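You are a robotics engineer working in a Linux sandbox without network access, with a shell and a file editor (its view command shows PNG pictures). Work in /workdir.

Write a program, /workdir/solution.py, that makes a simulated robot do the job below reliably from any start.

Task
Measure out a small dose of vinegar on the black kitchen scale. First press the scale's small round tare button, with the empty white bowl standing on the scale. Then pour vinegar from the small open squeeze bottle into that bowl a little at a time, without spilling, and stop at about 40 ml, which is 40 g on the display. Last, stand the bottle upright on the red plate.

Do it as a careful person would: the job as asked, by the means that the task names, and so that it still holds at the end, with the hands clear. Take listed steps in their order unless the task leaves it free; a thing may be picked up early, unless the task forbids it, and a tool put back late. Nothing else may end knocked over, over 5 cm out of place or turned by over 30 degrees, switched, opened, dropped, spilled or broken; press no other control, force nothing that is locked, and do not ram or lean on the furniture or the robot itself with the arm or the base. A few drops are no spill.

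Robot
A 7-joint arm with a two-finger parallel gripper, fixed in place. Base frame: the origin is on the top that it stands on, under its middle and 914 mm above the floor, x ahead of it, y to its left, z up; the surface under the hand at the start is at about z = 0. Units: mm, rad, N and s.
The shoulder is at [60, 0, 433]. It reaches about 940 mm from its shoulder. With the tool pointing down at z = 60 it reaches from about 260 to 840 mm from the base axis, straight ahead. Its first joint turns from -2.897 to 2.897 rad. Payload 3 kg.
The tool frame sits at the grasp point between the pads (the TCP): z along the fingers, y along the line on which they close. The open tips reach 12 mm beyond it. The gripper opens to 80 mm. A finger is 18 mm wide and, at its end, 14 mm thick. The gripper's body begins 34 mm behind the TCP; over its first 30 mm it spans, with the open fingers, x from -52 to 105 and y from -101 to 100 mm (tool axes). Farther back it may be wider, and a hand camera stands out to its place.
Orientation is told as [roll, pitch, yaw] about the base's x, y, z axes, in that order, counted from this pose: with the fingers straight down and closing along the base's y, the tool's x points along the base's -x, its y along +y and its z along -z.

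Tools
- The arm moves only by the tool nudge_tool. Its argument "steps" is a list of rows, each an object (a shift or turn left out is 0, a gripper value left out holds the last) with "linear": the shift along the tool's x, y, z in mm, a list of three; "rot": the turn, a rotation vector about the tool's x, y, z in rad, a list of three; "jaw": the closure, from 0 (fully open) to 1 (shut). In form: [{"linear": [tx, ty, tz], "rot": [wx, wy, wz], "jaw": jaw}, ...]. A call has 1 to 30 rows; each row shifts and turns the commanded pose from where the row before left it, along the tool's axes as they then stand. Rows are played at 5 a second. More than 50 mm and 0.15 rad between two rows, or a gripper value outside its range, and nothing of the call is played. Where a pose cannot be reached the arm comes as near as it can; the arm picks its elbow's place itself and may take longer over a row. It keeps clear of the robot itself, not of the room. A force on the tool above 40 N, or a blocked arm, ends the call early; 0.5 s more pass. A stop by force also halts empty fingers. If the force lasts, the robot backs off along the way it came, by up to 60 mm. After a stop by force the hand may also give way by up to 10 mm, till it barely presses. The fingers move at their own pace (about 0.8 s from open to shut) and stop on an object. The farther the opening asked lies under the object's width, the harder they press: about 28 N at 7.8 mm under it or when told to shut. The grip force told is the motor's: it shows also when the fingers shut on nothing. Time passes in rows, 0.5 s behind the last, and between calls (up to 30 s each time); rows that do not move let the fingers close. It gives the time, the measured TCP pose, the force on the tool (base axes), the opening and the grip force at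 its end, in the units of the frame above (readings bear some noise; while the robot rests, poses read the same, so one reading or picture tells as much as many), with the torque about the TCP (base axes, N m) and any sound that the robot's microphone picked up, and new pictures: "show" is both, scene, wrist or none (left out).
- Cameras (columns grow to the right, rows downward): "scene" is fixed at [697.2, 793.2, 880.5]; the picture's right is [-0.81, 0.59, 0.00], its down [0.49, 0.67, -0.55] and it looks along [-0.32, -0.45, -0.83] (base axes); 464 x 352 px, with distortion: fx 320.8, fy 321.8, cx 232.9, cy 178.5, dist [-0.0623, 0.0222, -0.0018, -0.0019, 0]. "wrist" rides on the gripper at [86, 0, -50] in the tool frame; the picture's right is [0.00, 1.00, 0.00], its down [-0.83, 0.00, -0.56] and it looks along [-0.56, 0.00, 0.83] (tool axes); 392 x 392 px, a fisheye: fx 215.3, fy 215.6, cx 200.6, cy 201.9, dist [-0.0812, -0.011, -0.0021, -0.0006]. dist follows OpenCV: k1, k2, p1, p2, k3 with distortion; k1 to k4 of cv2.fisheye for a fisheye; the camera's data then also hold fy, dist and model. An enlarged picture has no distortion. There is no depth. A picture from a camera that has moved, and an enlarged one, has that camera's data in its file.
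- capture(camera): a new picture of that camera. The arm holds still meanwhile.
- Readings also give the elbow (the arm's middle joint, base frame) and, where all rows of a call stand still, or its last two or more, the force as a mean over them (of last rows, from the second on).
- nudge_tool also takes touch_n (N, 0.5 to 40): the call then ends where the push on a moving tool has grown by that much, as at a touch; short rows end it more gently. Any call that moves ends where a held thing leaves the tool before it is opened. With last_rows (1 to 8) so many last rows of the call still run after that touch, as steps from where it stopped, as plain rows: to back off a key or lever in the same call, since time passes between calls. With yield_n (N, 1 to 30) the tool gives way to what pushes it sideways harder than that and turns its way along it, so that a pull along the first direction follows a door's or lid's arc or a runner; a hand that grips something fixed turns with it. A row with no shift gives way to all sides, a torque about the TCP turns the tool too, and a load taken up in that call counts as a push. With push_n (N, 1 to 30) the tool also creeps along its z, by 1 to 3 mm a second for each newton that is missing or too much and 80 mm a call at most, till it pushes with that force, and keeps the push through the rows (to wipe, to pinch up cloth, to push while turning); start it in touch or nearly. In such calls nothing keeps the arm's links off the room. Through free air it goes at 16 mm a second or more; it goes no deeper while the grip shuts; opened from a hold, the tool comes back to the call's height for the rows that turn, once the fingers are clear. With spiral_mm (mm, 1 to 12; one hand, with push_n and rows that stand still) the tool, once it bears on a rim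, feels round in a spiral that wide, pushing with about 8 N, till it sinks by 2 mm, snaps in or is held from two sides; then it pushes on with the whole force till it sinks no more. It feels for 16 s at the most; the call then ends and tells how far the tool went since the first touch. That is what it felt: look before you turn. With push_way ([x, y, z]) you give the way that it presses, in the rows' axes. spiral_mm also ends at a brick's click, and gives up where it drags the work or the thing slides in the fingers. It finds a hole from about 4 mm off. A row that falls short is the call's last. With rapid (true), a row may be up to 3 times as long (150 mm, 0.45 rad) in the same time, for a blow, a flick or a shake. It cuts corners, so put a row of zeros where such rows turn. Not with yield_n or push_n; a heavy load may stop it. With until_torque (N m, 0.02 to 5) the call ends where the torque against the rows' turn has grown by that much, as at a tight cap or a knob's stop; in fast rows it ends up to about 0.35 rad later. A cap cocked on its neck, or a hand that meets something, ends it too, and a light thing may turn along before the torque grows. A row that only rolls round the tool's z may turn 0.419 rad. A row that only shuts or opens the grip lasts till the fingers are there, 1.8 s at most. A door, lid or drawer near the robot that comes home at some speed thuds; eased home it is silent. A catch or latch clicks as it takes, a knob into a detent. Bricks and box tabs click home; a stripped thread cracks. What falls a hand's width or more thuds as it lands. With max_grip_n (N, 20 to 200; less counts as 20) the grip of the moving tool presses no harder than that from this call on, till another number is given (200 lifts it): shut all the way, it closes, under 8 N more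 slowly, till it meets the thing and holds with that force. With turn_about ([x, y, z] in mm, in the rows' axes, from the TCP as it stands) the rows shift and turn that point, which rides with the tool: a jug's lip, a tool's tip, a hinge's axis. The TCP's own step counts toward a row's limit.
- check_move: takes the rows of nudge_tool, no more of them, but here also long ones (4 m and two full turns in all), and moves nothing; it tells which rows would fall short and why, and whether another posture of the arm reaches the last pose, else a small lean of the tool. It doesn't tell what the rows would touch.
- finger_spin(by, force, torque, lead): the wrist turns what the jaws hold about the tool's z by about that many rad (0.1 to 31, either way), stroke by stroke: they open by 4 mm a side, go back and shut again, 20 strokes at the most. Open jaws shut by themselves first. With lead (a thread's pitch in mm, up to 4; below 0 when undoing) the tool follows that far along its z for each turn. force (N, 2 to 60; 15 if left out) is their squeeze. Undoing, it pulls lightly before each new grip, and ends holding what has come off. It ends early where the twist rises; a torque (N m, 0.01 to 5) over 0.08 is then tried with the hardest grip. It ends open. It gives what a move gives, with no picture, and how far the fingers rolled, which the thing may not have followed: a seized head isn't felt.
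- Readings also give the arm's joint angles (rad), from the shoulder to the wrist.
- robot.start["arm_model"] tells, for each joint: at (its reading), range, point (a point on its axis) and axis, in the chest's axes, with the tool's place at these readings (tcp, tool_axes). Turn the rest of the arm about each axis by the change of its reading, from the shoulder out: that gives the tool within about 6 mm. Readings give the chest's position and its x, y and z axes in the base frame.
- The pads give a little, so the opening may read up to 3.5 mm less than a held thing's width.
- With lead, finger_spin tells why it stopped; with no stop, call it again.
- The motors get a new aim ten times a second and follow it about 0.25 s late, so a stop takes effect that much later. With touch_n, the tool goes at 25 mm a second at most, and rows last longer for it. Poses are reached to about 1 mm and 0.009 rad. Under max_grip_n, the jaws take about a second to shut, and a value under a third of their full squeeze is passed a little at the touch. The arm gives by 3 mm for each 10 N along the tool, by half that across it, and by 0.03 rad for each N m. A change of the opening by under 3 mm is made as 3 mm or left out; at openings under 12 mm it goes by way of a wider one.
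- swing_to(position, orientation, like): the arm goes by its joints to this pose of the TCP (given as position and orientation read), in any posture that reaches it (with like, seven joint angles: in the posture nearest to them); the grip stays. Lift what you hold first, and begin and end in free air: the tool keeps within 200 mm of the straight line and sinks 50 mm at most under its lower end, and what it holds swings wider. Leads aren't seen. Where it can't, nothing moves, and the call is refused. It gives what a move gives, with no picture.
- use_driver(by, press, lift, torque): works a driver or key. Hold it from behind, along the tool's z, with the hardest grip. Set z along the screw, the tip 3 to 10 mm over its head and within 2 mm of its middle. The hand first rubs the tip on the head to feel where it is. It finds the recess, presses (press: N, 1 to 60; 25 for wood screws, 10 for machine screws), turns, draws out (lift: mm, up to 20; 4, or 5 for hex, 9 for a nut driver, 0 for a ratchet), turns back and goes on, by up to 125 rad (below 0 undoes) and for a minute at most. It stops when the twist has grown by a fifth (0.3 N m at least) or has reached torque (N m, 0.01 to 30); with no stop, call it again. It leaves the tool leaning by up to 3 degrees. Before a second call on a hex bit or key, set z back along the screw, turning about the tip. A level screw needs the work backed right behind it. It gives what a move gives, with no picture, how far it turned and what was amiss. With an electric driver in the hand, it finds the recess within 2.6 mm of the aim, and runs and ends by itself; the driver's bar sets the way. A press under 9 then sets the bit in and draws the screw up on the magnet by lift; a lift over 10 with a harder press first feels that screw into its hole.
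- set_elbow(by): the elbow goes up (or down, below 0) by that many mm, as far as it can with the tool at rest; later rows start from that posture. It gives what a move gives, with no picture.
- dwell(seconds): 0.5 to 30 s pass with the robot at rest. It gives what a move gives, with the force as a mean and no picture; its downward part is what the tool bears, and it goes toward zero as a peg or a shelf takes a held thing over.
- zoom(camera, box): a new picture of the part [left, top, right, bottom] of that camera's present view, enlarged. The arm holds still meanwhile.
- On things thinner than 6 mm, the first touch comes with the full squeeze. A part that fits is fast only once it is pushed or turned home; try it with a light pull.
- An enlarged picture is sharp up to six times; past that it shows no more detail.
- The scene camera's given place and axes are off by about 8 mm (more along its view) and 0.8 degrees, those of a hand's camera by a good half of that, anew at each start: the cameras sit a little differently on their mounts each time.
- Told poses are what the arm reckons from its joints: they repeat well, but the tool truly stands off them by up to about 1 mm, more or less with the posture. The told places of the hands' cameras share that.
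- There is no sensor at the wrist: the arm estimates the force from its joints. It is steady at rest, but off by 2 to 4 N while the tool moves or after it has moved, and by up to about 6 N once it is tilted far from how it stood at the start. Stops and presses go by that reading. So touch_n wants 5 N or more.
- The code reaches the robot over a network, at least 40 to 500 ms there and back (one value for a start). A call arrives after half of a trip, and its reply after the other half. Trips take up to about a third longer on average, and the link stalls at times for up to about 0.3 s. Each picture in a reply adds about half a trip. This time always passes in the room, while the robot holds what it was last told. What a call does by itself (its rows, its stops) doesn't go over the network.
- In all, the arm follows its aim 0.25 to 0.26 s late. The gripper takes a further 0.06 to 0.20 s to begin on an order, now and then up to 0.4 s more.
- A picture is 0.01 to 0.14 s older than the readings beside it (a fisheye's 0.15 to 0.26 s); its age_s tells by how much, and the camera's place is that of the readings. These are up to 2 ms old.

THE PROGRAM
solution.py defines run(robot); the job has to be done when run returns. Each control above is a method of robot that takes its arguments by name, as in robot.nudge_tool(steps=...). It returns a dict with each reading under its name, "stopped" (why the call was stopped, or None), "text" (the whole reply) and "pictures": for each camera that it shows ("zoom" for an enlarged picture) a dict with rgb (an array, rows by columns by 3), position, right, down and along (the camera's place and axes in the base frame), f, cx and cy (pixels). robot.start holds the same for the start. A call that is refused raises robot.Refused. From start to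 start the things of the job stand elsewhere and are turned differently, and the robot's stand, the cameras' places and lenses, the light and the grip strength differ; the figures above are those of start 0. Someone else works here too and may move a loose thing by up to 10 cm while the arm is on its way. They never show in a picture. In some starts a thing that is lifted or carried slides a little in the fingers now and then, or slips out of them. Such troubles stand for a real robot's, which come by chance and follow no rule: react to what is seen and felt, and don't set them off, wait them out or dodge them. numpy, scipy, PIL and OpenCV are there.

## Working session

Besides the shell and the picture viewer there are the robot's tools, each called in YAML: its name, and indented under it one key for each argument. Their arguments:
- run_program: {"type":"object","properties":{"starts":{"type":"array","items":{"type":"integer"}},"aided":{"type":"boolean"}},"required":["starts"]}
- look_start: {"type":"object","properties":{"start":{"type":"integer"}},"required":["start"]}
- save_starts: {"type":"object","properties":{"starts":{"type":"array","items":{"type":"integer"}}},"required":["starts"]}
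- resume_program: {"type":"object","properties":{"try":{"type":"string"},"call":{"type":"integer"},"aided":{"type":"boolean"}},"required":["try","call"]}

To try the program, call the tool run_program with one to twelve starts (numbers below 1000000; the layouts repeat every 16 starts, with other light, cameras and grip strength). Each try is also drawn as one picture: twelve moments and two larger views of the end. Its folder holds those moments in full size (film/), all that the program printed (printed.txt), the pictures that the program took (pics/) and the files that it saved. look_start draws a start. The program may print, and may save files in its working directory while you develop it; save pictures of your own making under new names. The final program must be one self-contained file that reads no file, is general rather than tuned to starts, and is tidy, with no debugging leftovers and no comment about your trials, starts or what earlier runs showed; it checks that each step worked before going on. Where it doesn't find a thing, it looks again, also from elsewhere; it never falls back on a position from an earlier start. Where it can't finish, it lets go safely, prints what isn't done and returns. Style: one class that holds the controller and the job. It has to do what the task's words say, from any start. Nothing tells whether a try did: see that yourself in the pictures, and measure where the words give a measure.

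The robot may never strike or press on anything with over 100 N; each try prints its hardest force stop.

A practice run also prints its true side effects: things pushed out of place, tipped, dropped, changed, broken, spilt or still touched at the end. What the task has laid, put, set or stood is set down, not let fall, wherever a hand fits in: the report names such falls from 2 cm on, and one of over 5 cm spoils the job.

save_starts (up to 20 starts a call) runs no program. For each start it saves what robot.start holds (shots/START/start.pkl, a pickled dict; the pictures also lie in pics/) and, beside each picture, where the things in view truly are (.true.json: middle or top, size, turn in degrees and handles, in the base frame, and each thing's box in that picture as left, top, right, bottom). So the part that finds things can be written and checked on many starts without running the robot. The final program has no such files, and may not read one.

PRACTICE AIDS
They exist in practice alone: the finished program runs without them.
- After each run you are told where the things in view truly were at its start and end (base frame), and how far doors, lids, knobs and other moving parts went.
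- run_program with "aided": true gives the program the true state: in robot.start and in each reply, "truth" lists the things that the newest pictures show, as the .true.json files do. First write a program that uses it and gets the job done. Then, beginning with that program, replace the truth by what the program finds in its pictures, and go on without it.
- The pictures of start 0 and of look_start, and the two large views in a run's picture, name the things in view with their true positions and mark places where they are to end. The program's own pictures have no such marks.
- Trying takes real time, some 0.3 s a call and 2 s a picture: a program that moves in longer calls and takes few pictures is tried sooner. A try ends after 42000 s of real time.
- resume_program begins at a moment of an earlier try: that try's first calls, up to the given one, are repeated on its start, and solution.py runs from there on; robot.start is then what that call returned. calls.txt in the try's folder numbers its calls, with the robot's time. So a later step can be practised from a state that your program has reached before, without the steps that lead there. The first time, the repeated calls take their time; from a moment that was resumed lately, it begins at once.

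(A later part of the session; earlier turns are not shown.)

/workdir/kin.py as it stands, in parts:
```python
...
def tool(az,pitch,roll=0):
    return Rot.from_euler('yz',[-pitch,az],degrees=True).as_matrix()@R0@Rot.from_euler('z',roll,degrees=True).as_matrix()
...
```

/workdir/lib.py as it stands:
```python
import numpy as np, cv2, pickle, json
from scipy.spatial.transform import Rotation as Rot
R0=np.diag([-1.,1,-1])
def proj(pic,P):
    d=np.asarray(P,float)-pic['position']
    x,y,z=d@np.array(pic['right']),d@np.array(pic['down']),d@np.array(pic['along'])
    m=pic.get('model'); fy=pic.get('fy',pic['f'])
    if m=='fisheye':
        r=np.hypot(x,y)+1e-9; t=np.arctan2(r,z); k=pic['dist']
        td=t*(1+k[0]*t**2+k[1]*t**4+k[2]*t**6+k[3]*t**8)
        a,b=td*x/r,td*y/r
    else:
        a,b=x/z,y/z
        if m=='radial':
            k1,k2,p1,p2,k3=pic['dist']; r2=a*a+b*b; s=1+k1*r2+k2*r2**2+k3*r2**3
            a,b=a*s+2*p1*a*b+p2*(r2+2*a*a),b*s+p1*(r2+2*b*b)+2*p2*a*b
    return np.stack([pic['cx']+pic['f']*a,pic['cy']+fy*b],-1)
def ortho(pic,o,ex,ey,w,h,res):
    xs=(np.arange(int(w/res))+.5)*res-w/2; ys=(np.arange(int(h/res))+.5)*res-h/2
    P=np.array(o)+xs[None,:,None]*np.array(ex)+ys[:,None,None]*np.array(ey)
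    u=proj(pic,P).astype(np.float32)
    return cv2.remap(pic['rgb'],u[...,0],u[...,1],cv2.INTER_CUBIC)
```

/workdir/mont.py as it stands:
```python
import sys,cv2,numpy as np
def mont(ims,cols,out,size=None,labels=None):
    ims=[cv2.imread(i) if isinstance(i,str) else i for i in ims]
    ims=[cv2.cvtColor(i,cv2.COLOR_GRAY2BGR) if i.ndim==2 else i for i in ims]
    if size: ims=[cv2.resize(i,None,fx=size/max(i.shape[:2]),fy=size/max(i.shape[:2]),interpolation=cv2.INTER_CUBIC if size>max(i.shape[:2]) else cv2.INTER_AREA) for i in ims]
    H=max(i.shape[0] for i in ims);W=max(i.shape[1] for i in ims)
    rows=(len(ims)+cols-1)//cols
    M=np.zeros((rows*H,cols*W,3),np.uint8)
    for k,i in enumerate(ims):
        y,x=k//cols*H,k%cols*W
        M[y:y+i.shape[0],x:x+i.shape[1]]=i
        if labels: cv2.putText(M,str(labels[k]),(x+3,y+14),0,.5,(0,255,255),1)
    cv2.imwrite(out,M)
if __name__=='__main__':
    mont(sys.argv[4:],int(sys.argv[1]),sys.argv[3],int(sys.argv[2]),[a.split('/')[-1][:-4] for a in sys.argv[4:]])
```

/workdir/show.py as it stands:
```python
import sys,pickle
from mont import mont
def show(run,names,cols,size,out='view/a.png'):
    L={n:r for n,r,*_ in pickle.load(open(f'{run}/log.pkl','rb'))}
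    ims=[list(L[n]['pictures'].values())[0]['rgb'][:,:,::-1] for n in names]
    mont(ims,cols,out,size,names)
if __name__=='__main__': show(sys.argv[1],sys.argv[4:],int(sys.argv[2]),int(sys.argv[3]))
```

```bash
cd /workdir && grep -E '^[0-9]+ |^grip' runs/004_start31/printed.txt | cut -c1-230; cat > t3.py <<'EOF'
from lib import *
from mont import mont
L=pickle.load(open('runs/004_start31/log.pkl','rb'))
a=np.radians(49); ex=np.array([np.cos(a),np.sin(a),0]); ey=np.array([-ex[1],ex[0],0])
disp=np.array([631,628,18])-55*ex-2*ey
ims=[];lab=[]
for n,r,p in L:
    if n[0]=='z':
        ims.append(ortho(r['pictures']['zoom'],disp,ex,-ey,84,46,.6)[:,:,::-1]); lab.append(n[1:])
mont(ims,8,'view/b.png',None,lab)
from show import show
show('runs/004_start31',['w78','w94','s94','s100'],4,280,'view/c.png')
b=cv2.imread('view/b.png');c=cv2.imread('view/c.png'); cv2.imwrite('view/a.png',np.vstack([b,c[:,:b.shape[1]]]))
EOF
python3 t3.py
```

```text
grip clock: 22.5; position: [372.8, 416.6, 81.2]; orientation: [0.002, -0.838, 2.066]; contact_force: [-0.9, 0.1, -1.0]; mean force: [-1.07, 0.11, -0.76]; moment: [0.01, -0.11, 0.0]; finger_gap: 49.7; finger_force: 19.8; joint ang
78 77.98 [ 1.  -0.2  0.3] 44.3 [-0.9, 0.1, -5.1] 49.7 [0.792, 1.147, 0.136, 1.204, -1.466, 0.384, -0.442] None
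80 80.05 [-0.4  0.4  0. ] 51.3 [-0.8, 0.6, -3.5] 49.7 [0.817, 1.143, 0.112, 1.206, -1.501, 0.401, -0.405] None
82 82.16 [-0.6  0.2  0.8] 58.4 [-2.1, -1.0, -4.4] 49.7 [0.84, 1.138, 0.087, 1.21, -1.536, 0.414, -0.365] None
84 84.28 [ 0.2 -0.2 -0.8] 65.4 [-0.4, 1.1, -4.0] 49.7 [0.864, 1.138, 0.066, 1.208, -1.562, 0.442, -0.333] None
86 85.88 [-0.1 -0.2 -0. ] 72.5 [0.0, 0.8, -4.2] 49.7 [0.881, 1.133, 0.044, 1.213, -1.606, 0.442, -0.288] None
88 88.21 [0.5 0.1 0.1] 79.8 [-1.6, -0.3, -4.8] 49.7 [0.904, 1.136, 0.026, 1.21, -1.627, 0.471, -0.272] None
90 89.99 [-0.9  0.  -0.3] 86.8 [-0.4, -1.4, -4.5] 49.7 [0.925, 1.134, 0.009, 1.215, -1.649, 0.496, -0.241] None
92 92.09 [ 0.3  0.6 -0.2] 93.9 [-1.5, -1.1, -5.1] 49.7 [0.944, 1.14, -0.01, 1.211, -1.684, 0.515, -0.204] None
94 94.12 [ 0.1 -0.3  0.1] 100.9 [-1.5, 0.7, -4.6] 49.3 [0.963, 1.136, -0.024, 1.218, -1.702, 0.539, -0.197] None
96 96.17 [-0.3  0.1 -0.3] 108.2 [-1.5, -0.8, -3.7] 49.3 [0.984, 1.143, -0.044, 1.218, -1.737, 0.562, -0.155] None
98 97.62 [ 0.6 -0.1  0. ] 115.2 [-1.2, -0.3, -4.3] 49.3 [0.997, 1.143, -0.054, 1.22, -1.752, 0.579, -0.141] None
100 100.26 [-0.4 -0.5 -0.1] 122.5 [-1.7, 0.5, -5.2] 49.3 [1.021, 1.148, -0.072, 1.223, -1.778, 0.613, -0.12] None
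grip clock: 144.9; position: [254.2, 279.7, 86.2]; orientation: [-0.005, -0.836, 2.283]; contact_force: [-0.5, 0.9, -0.8]; mean force: [-0.37, 0.86, -0.68]; moment: [0.03, -0.12, 0.29]; finger_gap: 80.1; finger_force: 0.0; joint a
```

View /workdir/view/a.png

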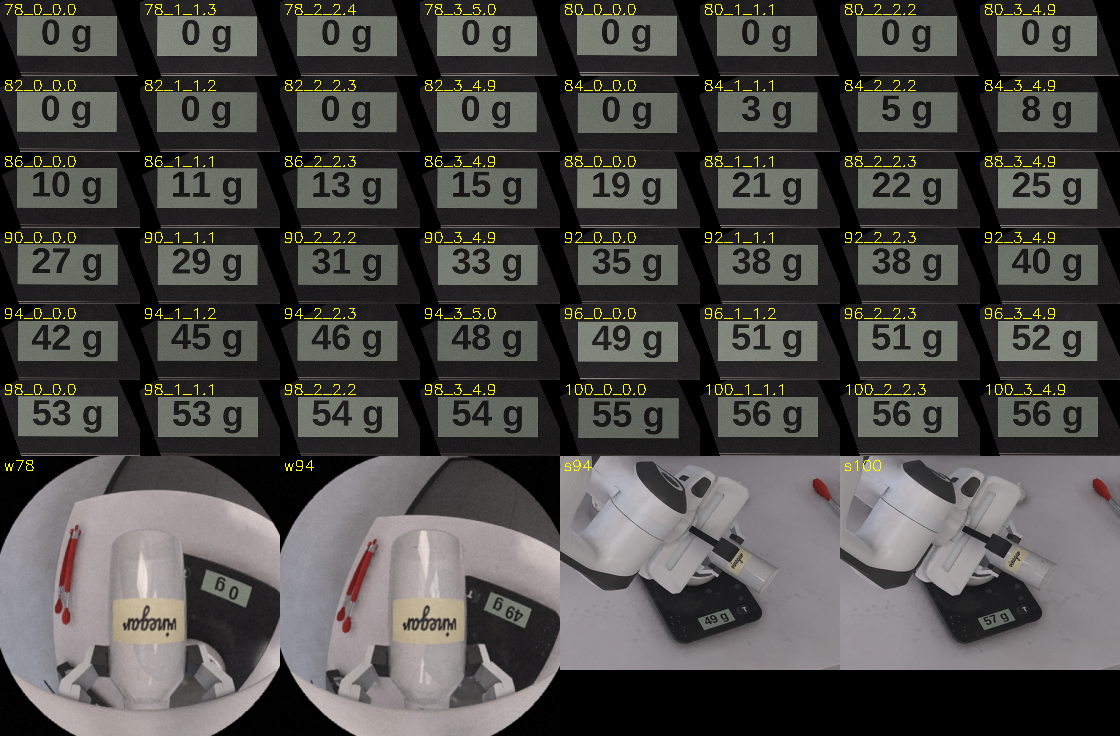

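save_starts:
  starts: [16,17,18,19,20,21,22,23,24,25,26,27,28,29,30,31,32,33,34,35]

```text
shots/16: start.pkl, pics/000_scene.true.json, pics/000_wrist.true.json
shots/17: start.pkl, pics/000_scene.true.json, pics/000_wrist.true.json
shots/18: start.pkl, pics/000_scene.true.json, pics/000_wrist.true.json
shots/19: start.pkl, pics/000_scene.true.json, pics/000_wrist.true.json
shots/20: start.pkl, pics/000_scene.true.json, pics/000_wrist.true.json
shots/21: start.pkl, pics/000_scene.true.json, pics/000_wrist.true.json
shots/22: start.pkl, pics/000_scene.true.json, pics/000_wrist.true.json
shots/23: start.pkl, pics/000_scene.true.json, pics/000_wrist.true.json
shots/24: start.pkl, pics/000_scene.true.json, pics/000_wrist.true.json
shots/25: start.pkl, pics/000_scene.true.json, pics/000_wrist.true.json
shots/26: start.pkl, pics/000_scene.true.json, pics/000_wrist.true.json
shots/27: start.pkl, pics/000_scene.true.json, pics/000_wrist.true.json
shots/28: start.pkl, pics/000_scene.true.json, pics/000_wrist.true.json
shots/29: start.pkl, pics/000_scene.true.json, pics/000_wrist.true.json
shots/30: start.pkl, pics/000_scene.true.json, pics/000_wrist.true.json
shots/31: start.pkl, pics/000_scene.true.json, pics/000_wrist.true.json
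shots/32: start.pkl, pics/000_scene.true.json, pics/000_wrist.true.json
shots/33: start.pkl, pics/000_scene.true.json, pics/000_wrist.true.json
shots/34: start.pkl, pics/000_scene.true.json, pics/000_wrist.true.json
shots/35: start.pkl, pics/000_scene.true.json, pics/000_wrist.true.json
```

save_starts:
  starts: [36,37,38,39,40,41,42,43,44,45,46,47,48,49,50,51,52,53,54,55]

```text
shots/36: start.pkl, pics/000_scene.true.json, pics/000_wrist.true.json
shots/37: start.pkl, pics/000_scene.true.json, pics/000_wrist.true.json
shots/38: start.pkl, pics/000_scene.true.json, pics/000_wrist.true.json
shots/39: start.pkl, pics/000_scene.true.json, pics/000_wrist.true.json
shots/40: start.pkl, pics/000_scene.true.json, pics/000_wrist.true.json
shots/41: start.pkl, pics/000_scene.true.json, pics/000_wrist.true.json
shots/42: start.pkl, pics/000_scene.true.json, pics/000_wrist.true.json
shots/43: start.pkl, pics/000_scene.true.json, pics/000_wrist.true.json
shots/44: start.pkl, pics/000_scene.true.json, pics/000_wrist.true.json
shots/45: start.pkl, pics/000_scene.true.json, pics/000_wrist.true.json
shots/46: start.pkl, pics/000_scene.true.json, pics/000_wrist.true.json
shots/47: start.pkl, pics/000_scene.true.json, pics/000_wrist.true.json
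shots/48: start.pkl, pics/000_scene.true.json, pics/000_wrist.true.json
shots/49: start.pkl, pics/000_scene.true.json, pics/000_wrist.true.json
shots/50: start.pkl, pics/000_scene.true.json, pics/000_wrist.true.json
shots/51: start.pkl, pics/000_scene.true.json, pics/000_wrist.true.json
shots/52: start.pkl, pics/000_scene.true.json, pics/000_wrist.true.json
shots/53: start.pkl, pics/000_scene.true.json, pics/000_wrist.true.json
shots/54: start.pkl, pics/000_scene.true.json, pics/000_wrist.true.json
shots/55: start.pkl, pics/000_scene.true.json, pics/000_wrist.true.json
```

```bash
cd /workdir && python3 -c "
import pickle,cv2,numpy as np
from mont import mont
ims=[];lab=[]
for i in range(16,56,1):
    d=pickle.load(open(f'shots/{i}/start.pkl','rb'))
    ims.append(d['pictures']['scene']['rgb'][:,:,::-1]); lab.append(i)
mont(ims[:30],5,'view/a.png',310,lab)
"
```

```text
(no output)
```

View /workdir/view/a.png

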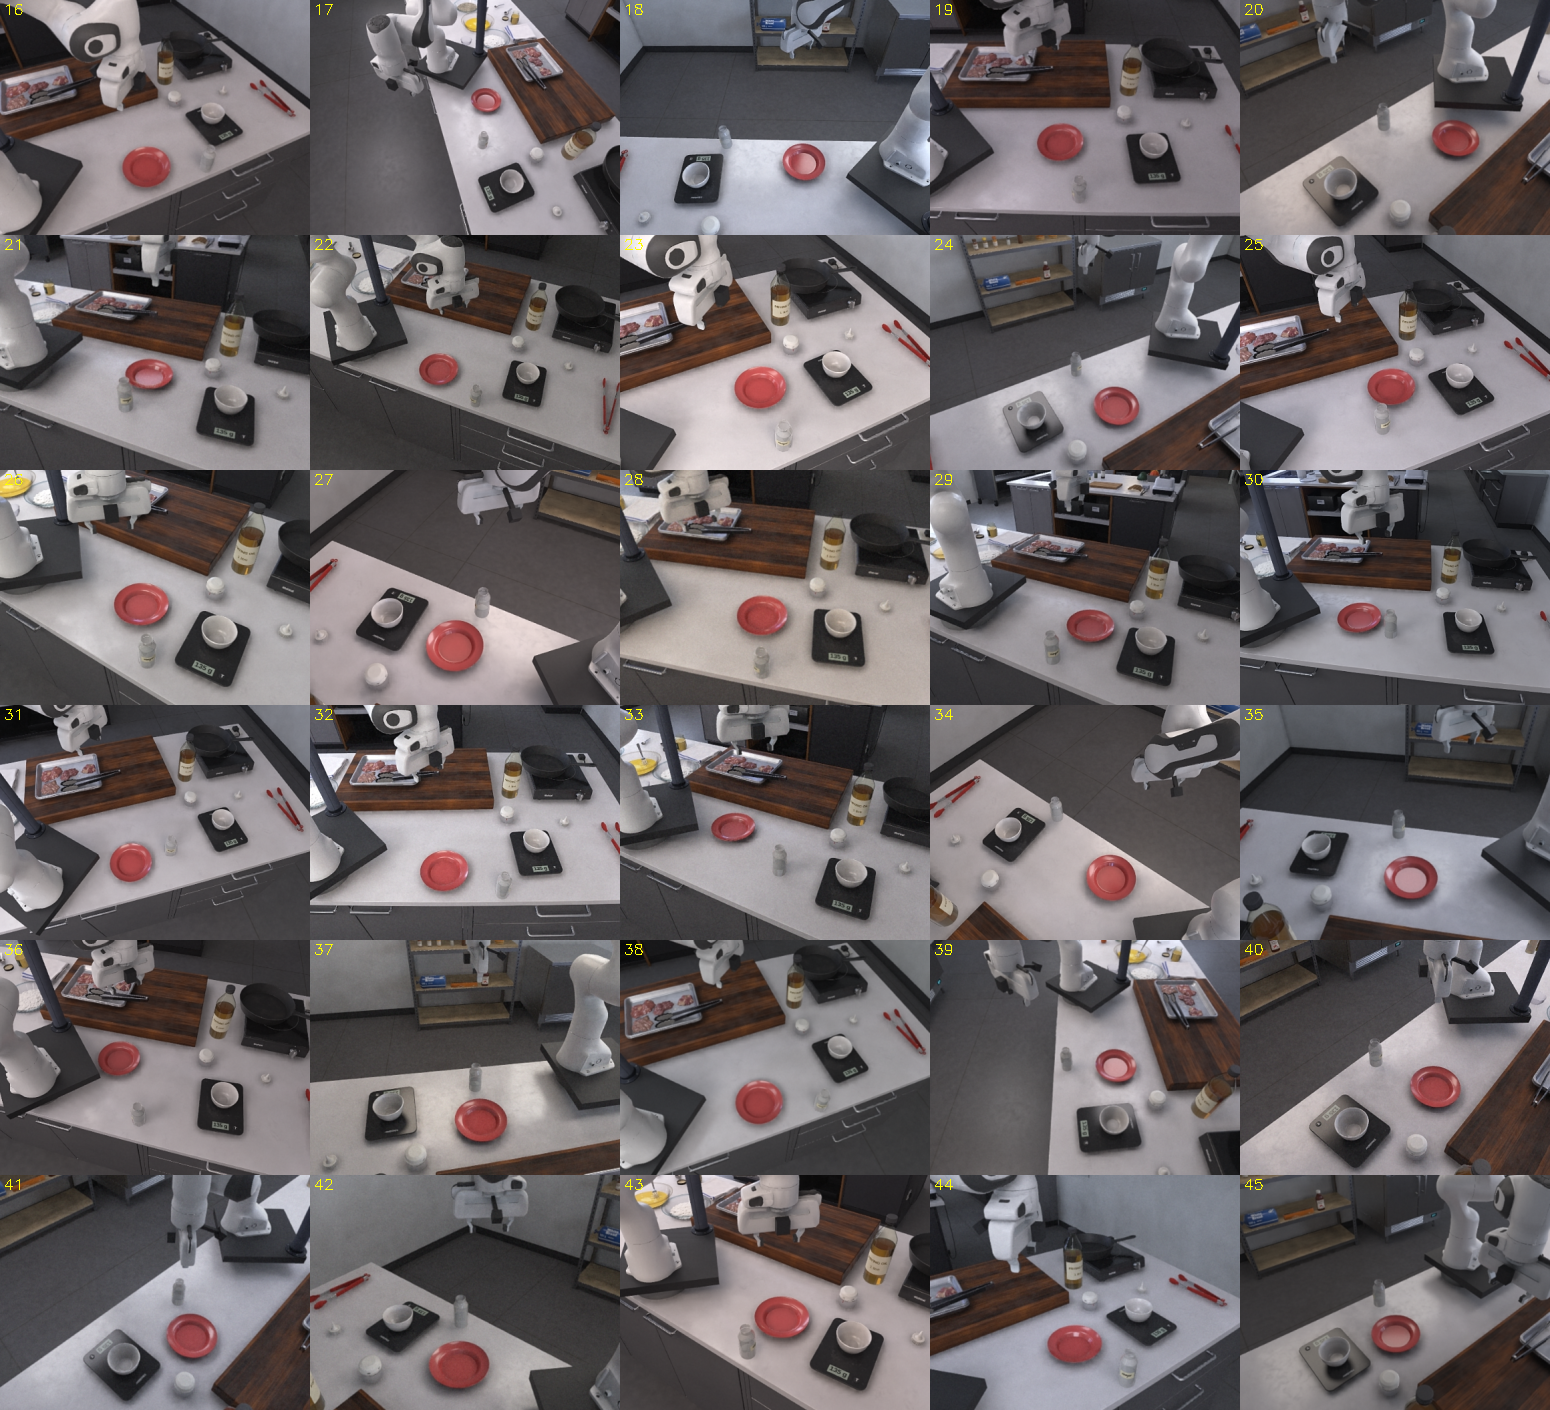

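```bash
cd /workdir && cat > vis.py <<'EOF'
from types import SimpleNamespace

import cv2
import numpy as np
from scipy.optimize import least_squares, minimize
from scipy.spatial.transform import Rotation

UP = np.array([0.0, 0.0, 1.0])
BOTTLE = np.array([[0.0, 25.0], [86.0, 25.0], [103.0, 16.5], [116.5, 16.5]])
SCALE_SIZE, SCALE_TOP = (170.0, 220.0), 18.0
DISPLAY_SIZE, DISPLAY_AT = (62.0, 25.0), np.array([0.0, -88.0, SCALE_TOP])
BOWL_RADIUS, BOWL_TOP = 50.0, 75.0
PLATE_RADIUS, PLATE_RIM = 90.0, 28.0


def heading(angle):
    return np.stack([np.cos(angle), np.sin(angle), np.zeros_like(angle)], -1)


def turn(vector):
    return Rotation.from_rotvec(vector).as_matrix()


def make_view(picture, mount=np.zeros(6)):
    axes = np.array([picture["right"], picture["down"], picture["along"]], float)
    view = SimpleNamespace(
        eye=picture["position"] + mount[:3] @ axes, axes=turn(mount[3:]) @ axes,
        focal=np.array([picture["f"], picture.get("fy", picture["f"])]),
        centre=np.array([picture["cx"], picture["cy"]]),
        model=picture.get("model"), dist=picture.get("dist"), rgb=picture["rgb"], fields={})
    return view


def project(view, points):
    x, y, z = np.moveaxis((points - view.eye) @ view.axes.T, -1, 0)
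    if view.model == "fisheye":
        off_axis = np.hypot(x, y) + 1e-9
        angle = np.arctan2(off_axis, z)
        gain = angle * np.polyval([*view.dist[::-1], 1], angle ** 2) / off_axis
        a, b, seen = x * gain, y * gain, angle < 1.1
    else:
        a, b = x / np.maximum(z, 1), y / np.maximum(z, 1)
        seen = z > 1
        if view.model:
            k1, k2, p1, p2, k3 = view.dist
            r2 = a * a + b * b
            gain, seen = np.polyval([k3, k2, k1, 1], r2), seen & (r2 < 1.5)
            a, b = (a * gain + 2 * p1 * a * b + p2 * (r2 + 2 * a * a),
                    b * gain + 2 * p2 * a * b + p1 * (r2 + 2 * b * b))
    return np.where(seen[..., None], np.stack([a, b], -1) * view.focal + view.centre, -999.0)


def sample(image, pixels):
    grid = pixels.astype(np.float32).reshape(-1, pixels.shape[-2], 2)
    parts = [cv2.remap(image, grid[i:i + 30000], None, cv2.INTER_LINEAR) for i in range(0, len(grid), 30000)]
    return np.concatenate(parts).reshape(pixels.shape[:-1] + image.shape[2:])


def edge_field(view, blur):
    if blur not in view.fields:
        image = cv2.GaussianBlur(np.sqrt(view.rgb.astype(np.float32)), (0, 0), 0.8 * blur)
        gx, gy = (cv2.Sobel(image, cv2.CV_32F, *order) for order in ((1, 0), (0, 1)))
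        xx, yy, xy = (gx * gx).sum(2), (gy * gy).sum(2), (gx * gy).sum(2)
        grain = 6 * np.percentile((xx + yy)[view.rgb.max(2) > 20], 35) + 1e-3
        field = np.dstack([xx - yy, 2 * xy]) / (xx + yy + grain)[..., None]
        view.fields[blur] = cv2.GaussianBlur(field.astype(np.float32), (0, 0), 0.6 * blur)
    return view.fields[blur]


def edge_support(view, points, tangents, blur=1.0):
    pixels = project(view, points)
    tx, ty = np.moveaxis(project(view, points + tangents) - pixels, -1, 0)
    cos2, sin2 = np.moveaxis(sample(edge_field(view, blur), pixels), -1, 0)
    return ((ty * ty - tx * tx) * cos2 - 2 * tx * ty * sin2) / (tx * tx + ty * ty + 1e-9)


def ring(radius, height, angles=np.linspace(0, 2 * np.pi, 32, endpoint=False)):
    return radius * heading(angles) + height * UP, heading(angles + np.pi / 2)


def rectangle(size, centre, count, span=0.8):
    along = np.linspace(-span / 2, span / 2, count)[:, None]
    points, tangents = [], []
    for side in range(4):
        out, way = heading(side * np.pi / 2), heading((side + 1) * np.pi / 2)
        points.append(centre + out * size[side % 2] / 2 + way * along * size[1 - side % 2])
        tangents.append(np.tile(way, (count, 1)))
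    return np.vstack(points), np.vstack(tangents)


def bottle_outline(eye):
    """eye: (n, 3) in the bottle's frame."""
    facing = np.arctan2(eye[:, 1], eye[:, 0])[:, None]
    distance = np.hypot(eye[:, 0], eye[:, 1])[:, None] + 1e-6
    heights = np.r_[np.linspace(6, 82, 10), 90, 94.5, 99, 106, 110, 114]
    radii = np.interp(heights, *BOTTLE.T)
    taper = (radii - np.interp(heights + 1, *BOTTLE.T))
    graze = np.arccos(np.clip((radii - taper * (eye[:, 2:] - heights)) / distance, -1, 1))
    points, tangents = [], []
    for side in (1, -1):
        out = heading(facing + side * graze)
        points.append(out * radii[:, None] + heights[:, None] * UP)
        tangents.append(UP - out * taper[:, None])
    for radius, height, arc in ((16.2, 116.5, np.linspace(0, 2 * np.pi, 14, endpoint=False)),
                                (24.5, 0.7, np.linspace(-1.2, 1.2, 8))):
        p, t = ring(radius, height, facing + arc)
        points.append(p)
        tangents.append(t)
    return np.concatenate(points, 1), np.concatenate(tangents, 1)


BOTTLE_PARTS = [slice(0, 10), slice(10, 16), slice(16, 26), slice(26, 32), slice(32, 46), slice(46, 54)]


def parts_score(support, parts):
    means = np.stack([support[..., part].mean(-1) for part in parts], -1)
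    return np.exp(np.log(np.clip(means, 0, 1) + 0.15).mean(-1)) - 0.15


def bottle_score(view, feet, blur=1.0):
    points, tangents = bottle_outline(view.eye - feet)
    return parts_score(edge_support(view, points + feet[:, None], tangents, blur), BOTTLE_PARTS)


def ring_score(view, places, radius, height, blur=1.0):
    points, tangents = ring(radius, height)
    return edge_support(view, points + places[:, None], tangents, blur).mean(-1)


def grid(centre, reach, step):
    ticks = np.arange(-round(reach / step), round(reach / step) + 1) * step
    x, y = np.meshgrid(ticks, ticks)
    return np.stack([x + centre[0], y + centre[1], 0 * x], -1).reshape(-1, 3)


def peaks(places, scores, count, apart):
    scores, found = scores.copy(), []
    while len(found) < count and scores.max() > 0:
        best = scores.argmax()
        found.append((scores[best], places[best]))
        scores[np.linalg.norm(places - places[best], axis=1) < apart] = 0
    return found


def in_reach(view, step):
    places = grid((0, 0), 960, step)
    radius = np.hypot(places[:, 0] - 60, places[:, 1])
    places = places[(radius > 230) & (radius < 900)]
    pixels = project(view, places + 40 * UP)
    return places[((pixels > 0) & (pixels < view.rgb.shape[1::-1])).all(1)]


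def outline_score(view, outline, places, yaws, blur=1.0):
    scores = []
    for yaw in yaws:
        points, tangents = (part @ turn(yaw * UP).T for part in outline)
        support = edge_support(view, points + places[:, None], tangents, blur)
        scores.append(parts_score(support.reshape(len(places), 4, -1).mean(-1), [slice(i, i + 1) for i in range(4)]))
    k, i = np.unravel_index(np.argmax(scores), (len(yaws), len(places)))
    return scores[k][i], places[i], yaws[k]


def find_scales(view, places):
    outline = rectangle(SCALE_SIZE, SCALE_TOP * UP, 8)
    found = []
    for rim, bowl in peaks(places, ring_score(view, places, BOWL_RADIUS, BOWL_TOP), 8, 40):
        score, centre, yaw = outline_score(view, outline, grid(bowl, 42, 6), np.radians(np.arange(0, 180, 3)))
        found.append((score * rim, score, rim, centre, yaw, bowl))
    return sorted(found, key=lambda f: -f[0])


def redness(view):
    r, g, b = np.moveaxis(cv2.GaussianBlur(view.rgb.astype(np.float32), (0, 0), 0.7), -1, 0)
    return np.clip((r - 2 * g + b * 0.8 + 0.2 * g) / (r + 30) * 5 - 0.6, 0, 1)


def plate_score(view, places):
    red = redness(view)
    inside, outside = (sample(red, project(view, ring(PLATE_RADIUS + d, PLATE_RIM)[0] + places[:, None])).mean(-1) for d in (-8, 8))
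    return inside - outside
EOF
cat > t4.py <<'EOF'
from vis import *
import pickle,json,time,sys
def truth(i):
    T={}
    for c in ['wrist','scene']:
        for t in json.load(open(f'shots/{i}/pics/000_{c}.true.json'))['things']: T[t['name']]=t
    return T
if __name__=='__main__':
  for i in range(56):
    d=pickle.load(open(f'shots/{i}/start.pkl','rb')); T=truth(i)
    v=make_view(d['pictures']['scene']); t0=time.time()
    P=in_reach(v,5)
    e=lambda p,n: np.linalg.norm(p[:2]-T[n]['centre'][:2])
    f=find_scales(v,P); 
    s=f'{i:2d} scale {f[0][1]:.2f} {f[0][2]:.2f} e{e(f[0][5],"small white bowl"):3.0f} yaw{np.degrees(f[0][4]):4.0f} | {f[0][0]:.2f}/{f[1][0]:.2f}'
    f=peaks(P,plate_score(v,P),2,150); s+=f' plate {f[0][0]:.2f} e{e(f[0][1],"red side plate"):3.0f} / {f[-1][0]:.2f}'
    P=in_reach(v,4)
    f=peaks(P,bottle_score(v,P),4,40); s+=' bottle '+' '.join(f'{a:.2f}({e(p,"vinegar squeeze bottle"):.0f})' for a,p in f)
    print(s,f'{time.time()-t0:.1f}s',flush=True)
EOF
python3 t4.py
```

```text
 0 scale 0.93 0.93 e  8 yaw  48 | 0.87/0.36 plate 0.97 e 19 / 0.21 bottle 0.47(857) 0.47(873) 0.42(914) 0.40(28) 5.1s
 1 scale 0.95 0.88 e  5 yaw  48 | 0.83/0.38 plate 0.99 e 11 / 0.15 bottle 0.65(6) 0.42(760) 0.39(319) 0.38(262) 3.6s
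 2 scale 0.97 0.90 e  9 yaw  48 | 0.88/0.33 plate 0.98 e 10 / 0.18 bottle 0.46(975) 0.44(6) 0.44(849) 0.42(992) 4.6s
 3 scale 0.85 0.73 e 26 yaw  51 | 0.62/0.30 plate 1.00 e 32 / 0.04 bottle 0.62(32) 0.48(353) 0.41(421) 0.41(328) 3.3s
 4 scale 0.72 0.61 e 13 yaw  48 | 0.44/0.23 plate 0.97 e 11 / 0.05 bottle 0.63(11) 0.45(618) 0.41(586) 0.40(378) 3.3s
 5 scale 0.76 0.76 e 11 yaw   6 | 0.58/0.24 plate 0.97 e  9 / 0.05 bottle 0.59(10) 0.39(414) 0.38(304) 0.31(63) 2.4s
 6 scale 0.68 0.70 e 10 yaw  48 | 0.48/0.30 plate 0.99 e  8 / 0.15 bottle 0.61(5) 0.42(1037) 0.36(984) 0.33(526) 2.5s
 7 scale 0.81 0.63 e 13 yaw  48 | 0.51/0.22 plate 0.99 e  7 / 0.03 bottle 0.72(13) 0.32(43) 0.31(630) 0.28(669) 1.5s
 8 scale 0.87 0.93 e 20 yaw  48 | 0.80/0.29 plate 1.00 e 16 / 0.05 bottle 0.40(17) 0.39(500) 0.38(555) 0.37(740) 2.9s
 9 scale 0.87 0.69 e  9 yaw  48 | 0.60/0.39 plate 1.00 e  9 / 0.05 bottle 0.76(6) 0.50(876) 0.40(419) 0.36(769) 2.6s
10 scale 0.88 0.86 e 15 yaw  48 | 0.76/0.33 plate 0.98 e 14 / 0.04 bottle 0.47(15) 0.34(216) 0.33(338) 0.26(682) 1.8s
11 scale 0.96 0.88 e 16 yaw  48 | 0.85/0.40 plate 0.98 e 16 / 0.01 bottle 0.57(12) 0.37(416) 0.32(239) 0.30(269) 1.6s
12 scale 0.91 0.83 e 10 yaw  48 | 0.76/0.30 plate 1.00 e  7 / 0.07 bottle 0.44(672) 0.40(816) 0.39(731) 0.36(651) 3.0s
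13 scale 0.85 0.66 e 14 yaw   6 | 0.56/0.33 plate 0.96 e  1 / 0.19 bottle 0.54(6) 0.41(997) 0.38(820) 0.37(246) 2.5s
14 scale 0.72 0.77 e 28 yaw  51 | 0.56/0.39 plate 0.93 e 21 / 0.07 bottle 0.65(28) 0.42(376) 0.38(252) 0.34(747) 2.6s
15 scale 0.87 0.79 e 19 yaw  48 | 0.69/0.32 plate 1.00 e 16 / 0.14 bottle 0.48(855) 0.48(20) 0.47(807) 0.46(754) 2.7s
16 scale 0.79 0.68 e  3 yaw  48 | 0.54/0.28 plate 1.00 e  7 / 0.21 bottle 0.32(586) 0.30(175) 0.30(6) 0.25(551) 1.5s
17 scale 0.97 0.94 e  9 yaw  48 | 0.92/0.41 plate 0.95 e 20 / 0.20 bottle 0.66(18) 0.47(257) 0.46(782) 0.46(1346) 4.3s
18 scale 0.90 0.86 e  3 yaw  48 | 0.78/0.45 plate 1.00 e  5 / 0.05 bottle 0.58(5) 0.36(305) 0.33(380) 0.30(1052) 2.1s
19 scale 0.85 0.80 e  6 yaw  48 | 0.68/0.25 plate 0.99 e  6 / 0.20 bottle 0.36(960) 0.36(1) 0.29(626) 0.29(177) 1.8s
20 scale 0.85 0.77 e 17 yaw  51 | 0.66/0.28 plate 0.95 e  7 / 0.05 bottle 0.50(7) 0.48(384) 0.40(652) 0.38(623) 3.6s
21 scale 0.74 0.68 e 18 yaw   3 | 0.50/0.27 plate 0.99 e 17 / 0.16 bottle 0.63(11) 0.39(268) 0.37(379) 0.35(447) 2.1s
22 scale 0.84 0.77 e  9 yaw  51 | 0.64/0.34 plate 1.00 e  8 / 0.06 bottle 0.41(875) 0.39(891) 0.38(9) 0.35(136) 2.5s
23 scale 0.83 0.79 e 10 yaw  48 | 0.65/0.21 plate 1.00 e 12 / 0.19 bottle 0.53(718) 0.36(10) 0.33(155) 0.27(597) 1.4s
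24 scale 0.78 0.68 e  6 yaw  48 | 0.53/0.28 plate 1.00 e 11 / 0.06 bottle 0.61(8) 0.39(353) 0.36(394) 0.35(744) 3.2s
25 scale 0.81 0.73 e  6 yaw  48 | 0.60/0.21 plate 1.00 e  4 / 0.22 bottle 0.34(3) 0.29(143) 0.27(665) 0.25(539) 1.4s
26 scale 0.85 0.82 e 10 yaw  48 | 0.69/0.23 plate 1.00 e  7 / 0.06 bottle 0.40(797) 0.38(852) 0.33(10) 0.33(576) 2.0s
27 scale 0.87 0.86 e 10 yaw  48 | 0.76/0.36 plate 0.97 e  4 / 0.01 bottle 0.65(5) 0.37(393) 0.31(231) 0.26(52) 1.5s
28 scale 0.82 0.79 e 20 yaw  48 | 0.65/0.18 plate 0.99 e 14 / 0.14 bottle 0.30(9) 0.30(837) 0.29(559) 0.29(657) 1.7s
29 scale 0.75 0.72 e 26 yaw   6 | 0.54/0.26 plate 0.99 e 28 / 0.13 bottle 0.58(19) 0.42(684) 0.36(329) 0.35(223) 2.4s
30 scale 0.79 0.71 e  2 yaw  51 | 0.56/0.29 plate 0.98 e  4 / 0.15 bottle 0.60(2) 0.48(770) 0.39(1127) 0.37(728) 2.0s
31 scale 0.87 0.81 e 30 yaw  48 | 0.71/0.31 plate 0.97 e 20 / 0.22 bottle 0.39(682) 0.32(649) 0.31(27) 0.30(863) 1.9s
32 scale 0.80 0.71 e 24 yaw  48 | 0.57/0.27 plate 0.99 e 24 / 0.20 bottle 0.37(871) 0.34(873) 0.29(1084) 0.28(13) 1.8s
33 scale 0.66 0.71 e 23 yaw  51 | 0.47/0.24 plate 0.97 e 33 / 0.17 bottle 0.51(16) 0.41(854) 0.39(809) 0.37(199) 2.2s
34 scale 0.84 0.87 e 33 yaw  48 | 0.73/0.38 plate 0.99 e 16 / 0.05 bottle 0.67(26) 0.45(484) 0.45(350) 0.45(507) 1.7s
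35 scale 0.86 0.72 e 26 yaw  51 | 0.62/0.44 plate 0.96 e 19 / 0.05 bottle 0.71(24) 0.34(992) 0.30(772) 0.29(947) 1.9s
36 scale 0.95 0.90 e 14 yaw  48 | 0.86/0.29 plate 1.00 e 15 / 0.17 bottle 0.44(16) 0.41(1164) 0.40(662) 0.38(752) 1.7s
37 scale 0.84 0.70 e 16 yaw   3 | 0.59/0.24 plate 0.98 e 14 / 0.02 bottle 0.45(17) 0.32(666) 0.30(285) 0.28(837) 2.0s
38 scale 0.90 0.83 e  9 yaw  48 | 0.75/0.36 plate 0.98 e  6 / 0.21 bottle 0.43(165) 0.33(775) 0.32(300) 0.31(14) 1.6s
39 scale 0.91 0.84 e 10 yaw  48 | 0.76/0.37 plate 0.96 e  9 / 0.17 bottle 0.73(12) 0.50(340) 0.49(858) 0.48(270) 4.1s
40 scale 0.88 0.81 e 19 yaw  51 | 0.72/0.21 plate 0.99 e 17 / 0.07 bottle 0.46(26) 0.38(692) 0.35(778) 0.33(663) 3.3s
41 scale 0.85 0.84 e  9 yaw  48 | 0.71/0.29 plate 1.00 e  7 / 0.05 bottle 0.69(7) 0.38(207) 0.38(319) 0.38(249) 3.0s
42 scale 0.80 0.63 e 16 yaw  51 | 0.50/0.16 plate 0.99 e 18 / 0.02 bottle 0.72(14) 0.32(780) 0.30(699) 0.26(62) 1.8s
43 scale 0.79 0.79 e 17 yaw  51 | 0.62/0.32 plate 1.00 e 15 / 0.11 bottle 0.49(7) 0.42(742) 0.36(334) 0.34(690) 2.8s
44 scale 0.77 0.58 e  9 yaw  48 | 0.45/0.22 plate 0.99 e 12 / 0.12 bottle 0.40(4) 0.28(564) 0.23(446) 0.23(704) 1.5s
45 scale 0.82 0.69 e  8 yaw   3 | 0.57/0.36 plate 1.00 e  8 / 0.04 bottle 0.68(4) 0.45(1242) 0.43(1175) 0.41(374) 3.6s
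46 scale 0.89 0.82 e  9 yaw  48 | 0.73/0.24 plate 0.93 e  4 / 0.09 bottle 0.49(2) 0.38(746) 0.33(1009) 0.32(1047) 2.8s
47 scale 0.90 0.86 e  9 yaw  48 | 0.77/0.32 plate 1.00 e  8 / 0.17 bottle 0.62(6) 0.39(884) 0.34(746) 0.33(352) 2.9s
48 scale 0.74 0.67 e  5 yaw  51 | 0.50/0.24 plate 0.99 e  3 / 0.18 bottle 0.35(10) 0.34(462) 0.33(613) 0.29(550) 1.8s
49 scale 0.81 0.70 e 10 yaw  48 | 0.57/0.47 plate 1.00 e 15 / 0.18 bottle 0.73(11) 0.44(319) 0.39(668) 0.38(1280) 4.1s
50 scale 0.78 0.71 e  5 yaw  48 | 0.55/0.33 plate 0.99 e  8 / 0.14 bottle 0.57(5) 0.47(1192) 0.43(1255) 0.42(163) 2.5s
51 scale 0.90 0.86 e 10 yaw  51 | 0.77/0.33 plate 0.98 e 10 / 0.15 bottle 0.49(9) 0.35(330) 0.31(775) 0.30(364) 2.1s
52 scale 0.94 0.88 e 17 yaw  48 | 0.83/0.25 plate 0.94 e 15 / 0.12 bottle 0.69(17) 0.39(713) 0.34(1230) 0.34(652) 4.0s
53 scale 0.81 0.65 e  4 yaw   3 | 0.52/0.22 plate 0.95 e 12 / 0.20 bottle 0.40(8) 0.33(620) 0.28(515) 0.25(388) 1.8s
54 scale 0.80 0.65 e 10 yaw  48 | 0.52/0.28 plate 0.99 e  6 / 0.23 bottle 0.31(180) 0.30(621) 0.29(546) 0.28(9) 1.6s
55 scale 0.85 0.81 e 12 yaw  51 | 0.69/0.30 plate 0.99 e 18 / 0.02 bottle 0.68(4) 0.33(448) 0.32(443) 0.28(248) 1.4s
```

```bash
cd /workdir && cat > t5.py <<'EOF'
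from kin import *
import itertools
from scipy.optimize import differential_evolution
def box(x,y,z,s=5):
    g=[np.linspace(a,b,max(2,int((b-a)/s)+1)) for a,b in (x,y,z)]
    P=np.array(list(itertools.product(*g)))
    on=np.zeros(len(P),bool)
    for k in range(3): on|=(P[:,k]==g[k][0])|(P[:,k]==g[k][-1])
    return P[on]
an=np.linspace(0,2*np.pi,30)
CAM=box((-13,13),(-13,13),(-13,13),6)@Rot.from_euler('y',-34,degrees=True).as_matrix().T+[86,0,-50]
BODY=np.vstack([box((-21,21),(-101,101),(-105,-36)),box((-52,-20),(-22,22),(-95,-42)),CAM,[[45*np.cos(a),45*np.sin(a),z] for a in an for z in range(-200,-104,8)]])
def clear(P):  # scale frame
    bowl=np.hypot(np.maximum(np.hypot(P[:,0],P[:,1]-18)-np.interp(P[:,2],[18,35,55,75],[30,42,49,51]),0),np.maximum(P[:,2]-75,0)).min()
    sc=np.linalg.norm(np.maximum(np.c_[abs(P[:,0])-85,abs(P[:,1])-110,P[:,2]-18],0),axis=1).min()
    return bowl,sc,P[:,2].min()
def ev(x,flip,side,S,gap=80,full=False):
    d,lam,rho,tau=x
    R=Rot.from_euler('x',tau,degrees=True).as_matrix()@tool(d,lam,180*flip+rho)
    f=np.array([[a,side*(gap/2+b),12] for a in (-9,9) for b in (0,14)]) if gap else np.array([[a,b,12] for a in (-9,9) for b in (-14,14)])
    z=(f@R.T)[:,2]; w=np.exp(-(z-z.min())/2); tip=w@f/w.sum()
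    p=np.array([55,-86,20])-R@tip; p[2]=20-z.min()
    oth=box((-9,9),sorted((-side*gap/2,-side*(gap/2+14))),(-10,12))
    c=clear(np.vstack([BODY,oth] if gap else [BODY])@R.T+p)
    P=p-210*R[:,2]-[0,0,4]; v=S-P; ax=v@R[:,2]; pe=np.sqrt(v@v-ax**2)
    reach=719.3-np.hypot(ax,pe-88); W=P+88*(v-ax*R[:,2])/pe
    if full: return np.round(x,0),np.round(c,1),round(reach,1),np.round(W)
    return -min(c[0],c[1],c[2]-2,1.5*reach+2)
if __name__=='__main__':
  for name,a,r in (('start2',44.3,848.6),('start0',47.7,849)):
    S=np.array([55-r*np.cos(np.radians(a-49)),-86-r*np.sin(np.radians(a-49)),433])
    print(name,'as run',ev([a-49,33,0,0],0,1,S,80,True))
    for flip,side,gap in ((0,1,80),(1,-1,80),(0,-1,80),(1,1,80),(0,1,0),(1,1,0),(1,-1,40),(1,1,40),(0,-1,40)):
        r=differential_evolution(ev,[(-40,40),(20,55),(-90,90),(0,1e-6)],args=(flip,side,S,gap),maxiter=25,popsize=10,seed=1,polish=False)
        print(flip,side,gap,round(-r.fun,1),ev(r.x,flip,side,S,gap,True),flush=True)
EOF
time python3 t5.py
```

```text
start2 as run (array([-5., 33.,  0.,  0.]), array([ 0. ,  1.4, 13. ]), np.float64(2.3), array([-134., -109.,  159.]))
0 1 80 11.8 (array([-39.,  21.,  11.,   0.]), array([12.5, 11.9, 13.9]), np.float64(6.6), array([-120.,  -77.,  201.]))
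1 -1 80 17.1 (array([-40.,  26.,   1.,   0.]), array([17.1, 31.7, 19.2]), np.float64(10.1), array([-126.,  -76.,  193.]))
0 -1 80 11.0 (array([40., 53., 52.,  0.]), array([11. , 15.1, 13.1]), np.float64(13.1), array([-137.,  -99.,  178.]))
1 1 80 12.2 (array([40., 51., 59.,  0.]), array([12.3, 16.7, 14.2]), np.float64(6.9), array([-129., -101.,  183.]))
0 1 0 5.8 (array([21., 39., 54.,  0.]), array([6. , 6.2, 8.1]), np.float64(2.5), array([-132.,  -87.,  160.]))
1 1 0 10.9 (array([14., 40., 42.,  0.]), array([10.9, 18.8, 13. ]), np.float64(6.0), array([-139.,  -76.,  150.]))
1 -1 40 11.8 (array([-22.,  28.,  13.,   0.]), array([12. , 11.8, 14.1]), np.float64(6.6), array([-129.,  -77.,  175.]))
1 1 40 12.4 (array([32., 45., 45.,  0.]), array([12.4, 21.3, 14.6]), np.float64(7.0), array([-133.,  -89.,  170.]))
0 -1 40 9.5 (array([32., 45., 52.,  0.]), array([ 9.8,  9.6, 11.7]), np.float64(5.0), array([-131.,  -90.,  170.]))
start0 as run (array([-1., 33.,  0.,  0.]), array([ 0. ,  7.6, 13. ]), np.float64(1.9), array([-133., -120.,  159.]))
0 1 80 11.7 (array([-39.,  21.,  11.,   0.]), array([13.1, 11.8, 13.7]), np.float64(6.5), array([-120.,  -84.,  202.]))
1 -1 80 17.1 (array([-40.,  26.,   1.,   0.]), array([17.1, 31.6, 19.2]), np.float64(10.1), array([-126.,  -82.,  195.]))
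0 -1 80 11.1 (array([40., 53., 52.,  0.]), array([11.1, 15.1, 13.1]), np.float64(14.4), array([-139., -101.,  175.]))
1 1 80 12.7 (array([40., 50., 60.,  0.]), array([12.7, 16.8, 14.7]), np.float64(7.2), array([-129., -103.,  180.]))
0 1 0 6.3 (array([21., 39., 54.,  0.]), array([6.6, 6.4, 8.3]), np.float64(3.0), array([-133.,  -94.,  157.]))
1 1 0 10.8 (array([14., 40., 42.,  0.]), array([10.8, 18.8, 13. ]), np.float64(5.9), array([-141.,  -84.,  147.]))
1 -1 40 11.9 (array([-21.,  28.,  14.,   0.]), array([11.9, 11.9, 13.9]), np.float64(6.6), array([-129.,  -85.,  176.]))
1 1 40 12.7 (array([33., 44., 46.,  0.]), array([12.7, 21.6, 14.8]), np.float64(7.1), array([-134.,  -94.,  167.]))
0 -1 40 9.9 (array([32., 44., 52.,  0.]), array([10.1, 10. , 12.3]), np.float64(5.3), array([-132.,  -95.,  167.]))
real	0m6.823s
user	0m6.808s
sys	0m0.080s
```

```bash
cd /workdir && cat > t6.py <<'EOF'
from t5 import *
def ev2(x,flip,side,S,b,full=False):
    d,lam,rho,gap=x
    R=tool(d,lam,180*flip+rho)
    f=np.array([[a,side*(gap/2+c),12] for a in (-9,9) for c in (0,14)])
    z=(f@R.T)[:,2]; w=np.exp(-(z-z.min())/2); tip=w@f/w.sum()
    p=np.array([55,-86,20])-R@tip; p[2]=20-z.min()
    oth=box((-9,9),sorted((-side*gap/2,-side*(gap/2+14))),(-10,12))
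    Q=np.vstack([BODY,oth])@R.T+p
    c=clear(Q)
    P=p-210*R[:,2]-[0,0,4]; v=S-P; ax=v@R[:,2]; pe=np.sqrt(v@v-ax**2)
    reach=719.3-np.hypot(ax,pe-88); W=P+88*(v-ax*R[:,2])/pe
    db=lambda Q: np.minimum(np.hypot(np.maximum(np.hypot(Q[:,0]-b[0],Q[:,1]-b[1])-25,0),np.maximum(Q[:,2]-95,0)),np.hypot(np.maximum(np.hypot(Q[:,0]-b[0],Q[:,1]-b[1])-17,0),np.maximum(Q[:,2]-117,0))).min()
    u=(S-W)/np.linalg.norm(S-W)
    cb=db(Q); ca=db(np.vstack([np.linspace(P,W,8),np.linspace(W,W+250*u,20)]))-62
    if full: return np.round(x,0),np.round(c,1),'reach',round(reach,1),'bottle',round(cb),round(ca),np.round(W)
    return -min(c[0],c[1],c[2]-2,1.5*reach+2,cb,ca)
for name,a,r,b in (('start2',44.3,848.6,(-90,-169)),('start0',47.7,849,(-159,-166)),('start6',47.7,849,(-185,-159))):
    S=np.array([55-r*np.cos(np.radians(a-49)),-86-r*np.sin(np.radians(a-49)),433])
    for x in ([-40,26,0,80],[-25,30,0,80],[-30,28,0,80],[-50,24,0,80]): print(name,*ev2(x,1,-1,S,b,True))
    for flip,side in ((1,-1),(1,1),(0,-1)):
        r=differential_evolution(ev2,[(-90,70),(5,60),(-90,90),(10,80)],args=(flip,side,S,b),maxiter=40,popsize=12,seed=1,polish=False)
        print('  best',flip,side,round(-r.fun,1),*ev2(r.x,flip,side,S,b,True),flush=True)
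EOF
time python3 t6.py
```

```text
start2 [-40  26   0  80] [15.7 31.7 20. ] reach 10.4 bottle 0 50 [-127.  -76.  192.]
start2 [-25  30   0  80] [ 0.6 27.3 20. ] reach 11.8 bottle 10 30 [-137.  -92.  173.]
start2 [-30  28   0  80] [ 6.  29.5 20. ] reach 11.1 bottle 2 37 [-132.  -87.  181.]
start2 [-50  24   0  80] [14.3 30.6 20. ] reach 7.2 bottle 0 63 [-119.  -65.  202.]
  best 1 -1 10.7 [-19.  25.  10.  79.] [11.  29.6 13.1] reach 5.8 bottle 11 30 [-127.  -97.  184.]
  best 1 1 12.9 [35. 45. 45. 48.] [12.9 21.9 15.9] reach 7.4 bottle 24 13 [-132.  -92.  174.]
  best 0 -1 12.5 [37. 47. 51. 60.] [12.7 12.5 14.6] reach 7.0 bottle 25 13 [-130.  -95.  178.]
start0 [-40  26   0  80] [15.7 31.7 20. ] reach 10.2 bottle 52 44 [-126.  -82.  194.]
start0 [-25  30   0  80] [ 0.6 27.3 20. ] reach 12.9 bottle 70 17 [-137. -100.  175.]
start0 [-30  28   0  80] [ 6.  29.5 20. ] reach 11.7 bottle 64 27 [-132.  -94.  183.]
start0 [-50  24   0  80] [14.3 30.6 20. ] reach 6.2 bottle 48 61 [-118.  -70.  204.]
  best 1 -1 18.0 [-45.  27.  -0.  80.] [18.  30.9 20.1] reach 10.7 bottle 47 51 [-126.  -74.  196.]
  best 1 1 13.2 [43. 50. 57. 80.] [13.3 19.2 15.2] reach 7.6 bottle 70 19 [-129. -110.  183.]
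  best 0 -1 12.9 [37. 47. 51. 60.] [12.9 12.9 15.1] reach 7.5 bottle 71 18 [-131.  -99.  175.]
start6 [-40  26   0  80] [15.7 31.7 20. ] reach 10.2 bottle 76 48 [-126.  -82.  194.]
start6 [-25  30   0  80] [ 0.6 27.3 20. ] reach 12.9 bottle 96 20 [-137. -100.  175.]
start6 [-30  28   0  80] [ 6.  29.5 20. ] reach 11.7 bottle 89 31 [-132.  -94.  183.]
start6 [-50  24   0  80] [14.3 30.6 20. ] reach 6.2 bottle 71 63 [-118.  -70.  204.]
  best 1 -1 18.0 [-45.  27.  -0.  80.] [18.  30.9 20.1] reach 10.7 bottle 70 54 [-126.  -74.  196.]
  best 1 1 13.5 [36. 45. 46. 47.] [13.5 22.  15.5] reach 7.8 bottle 88 19 [-133.  -98.  171.]
  best 0 -1 12.8 [38. 47. 51. 60.] [12.9 13.4 15.2] reach 7.2 bottle 91 23 [-131.  -99.  176.]
real	0m8.794s
user	0m8.886s
sys	0m0.095s
```

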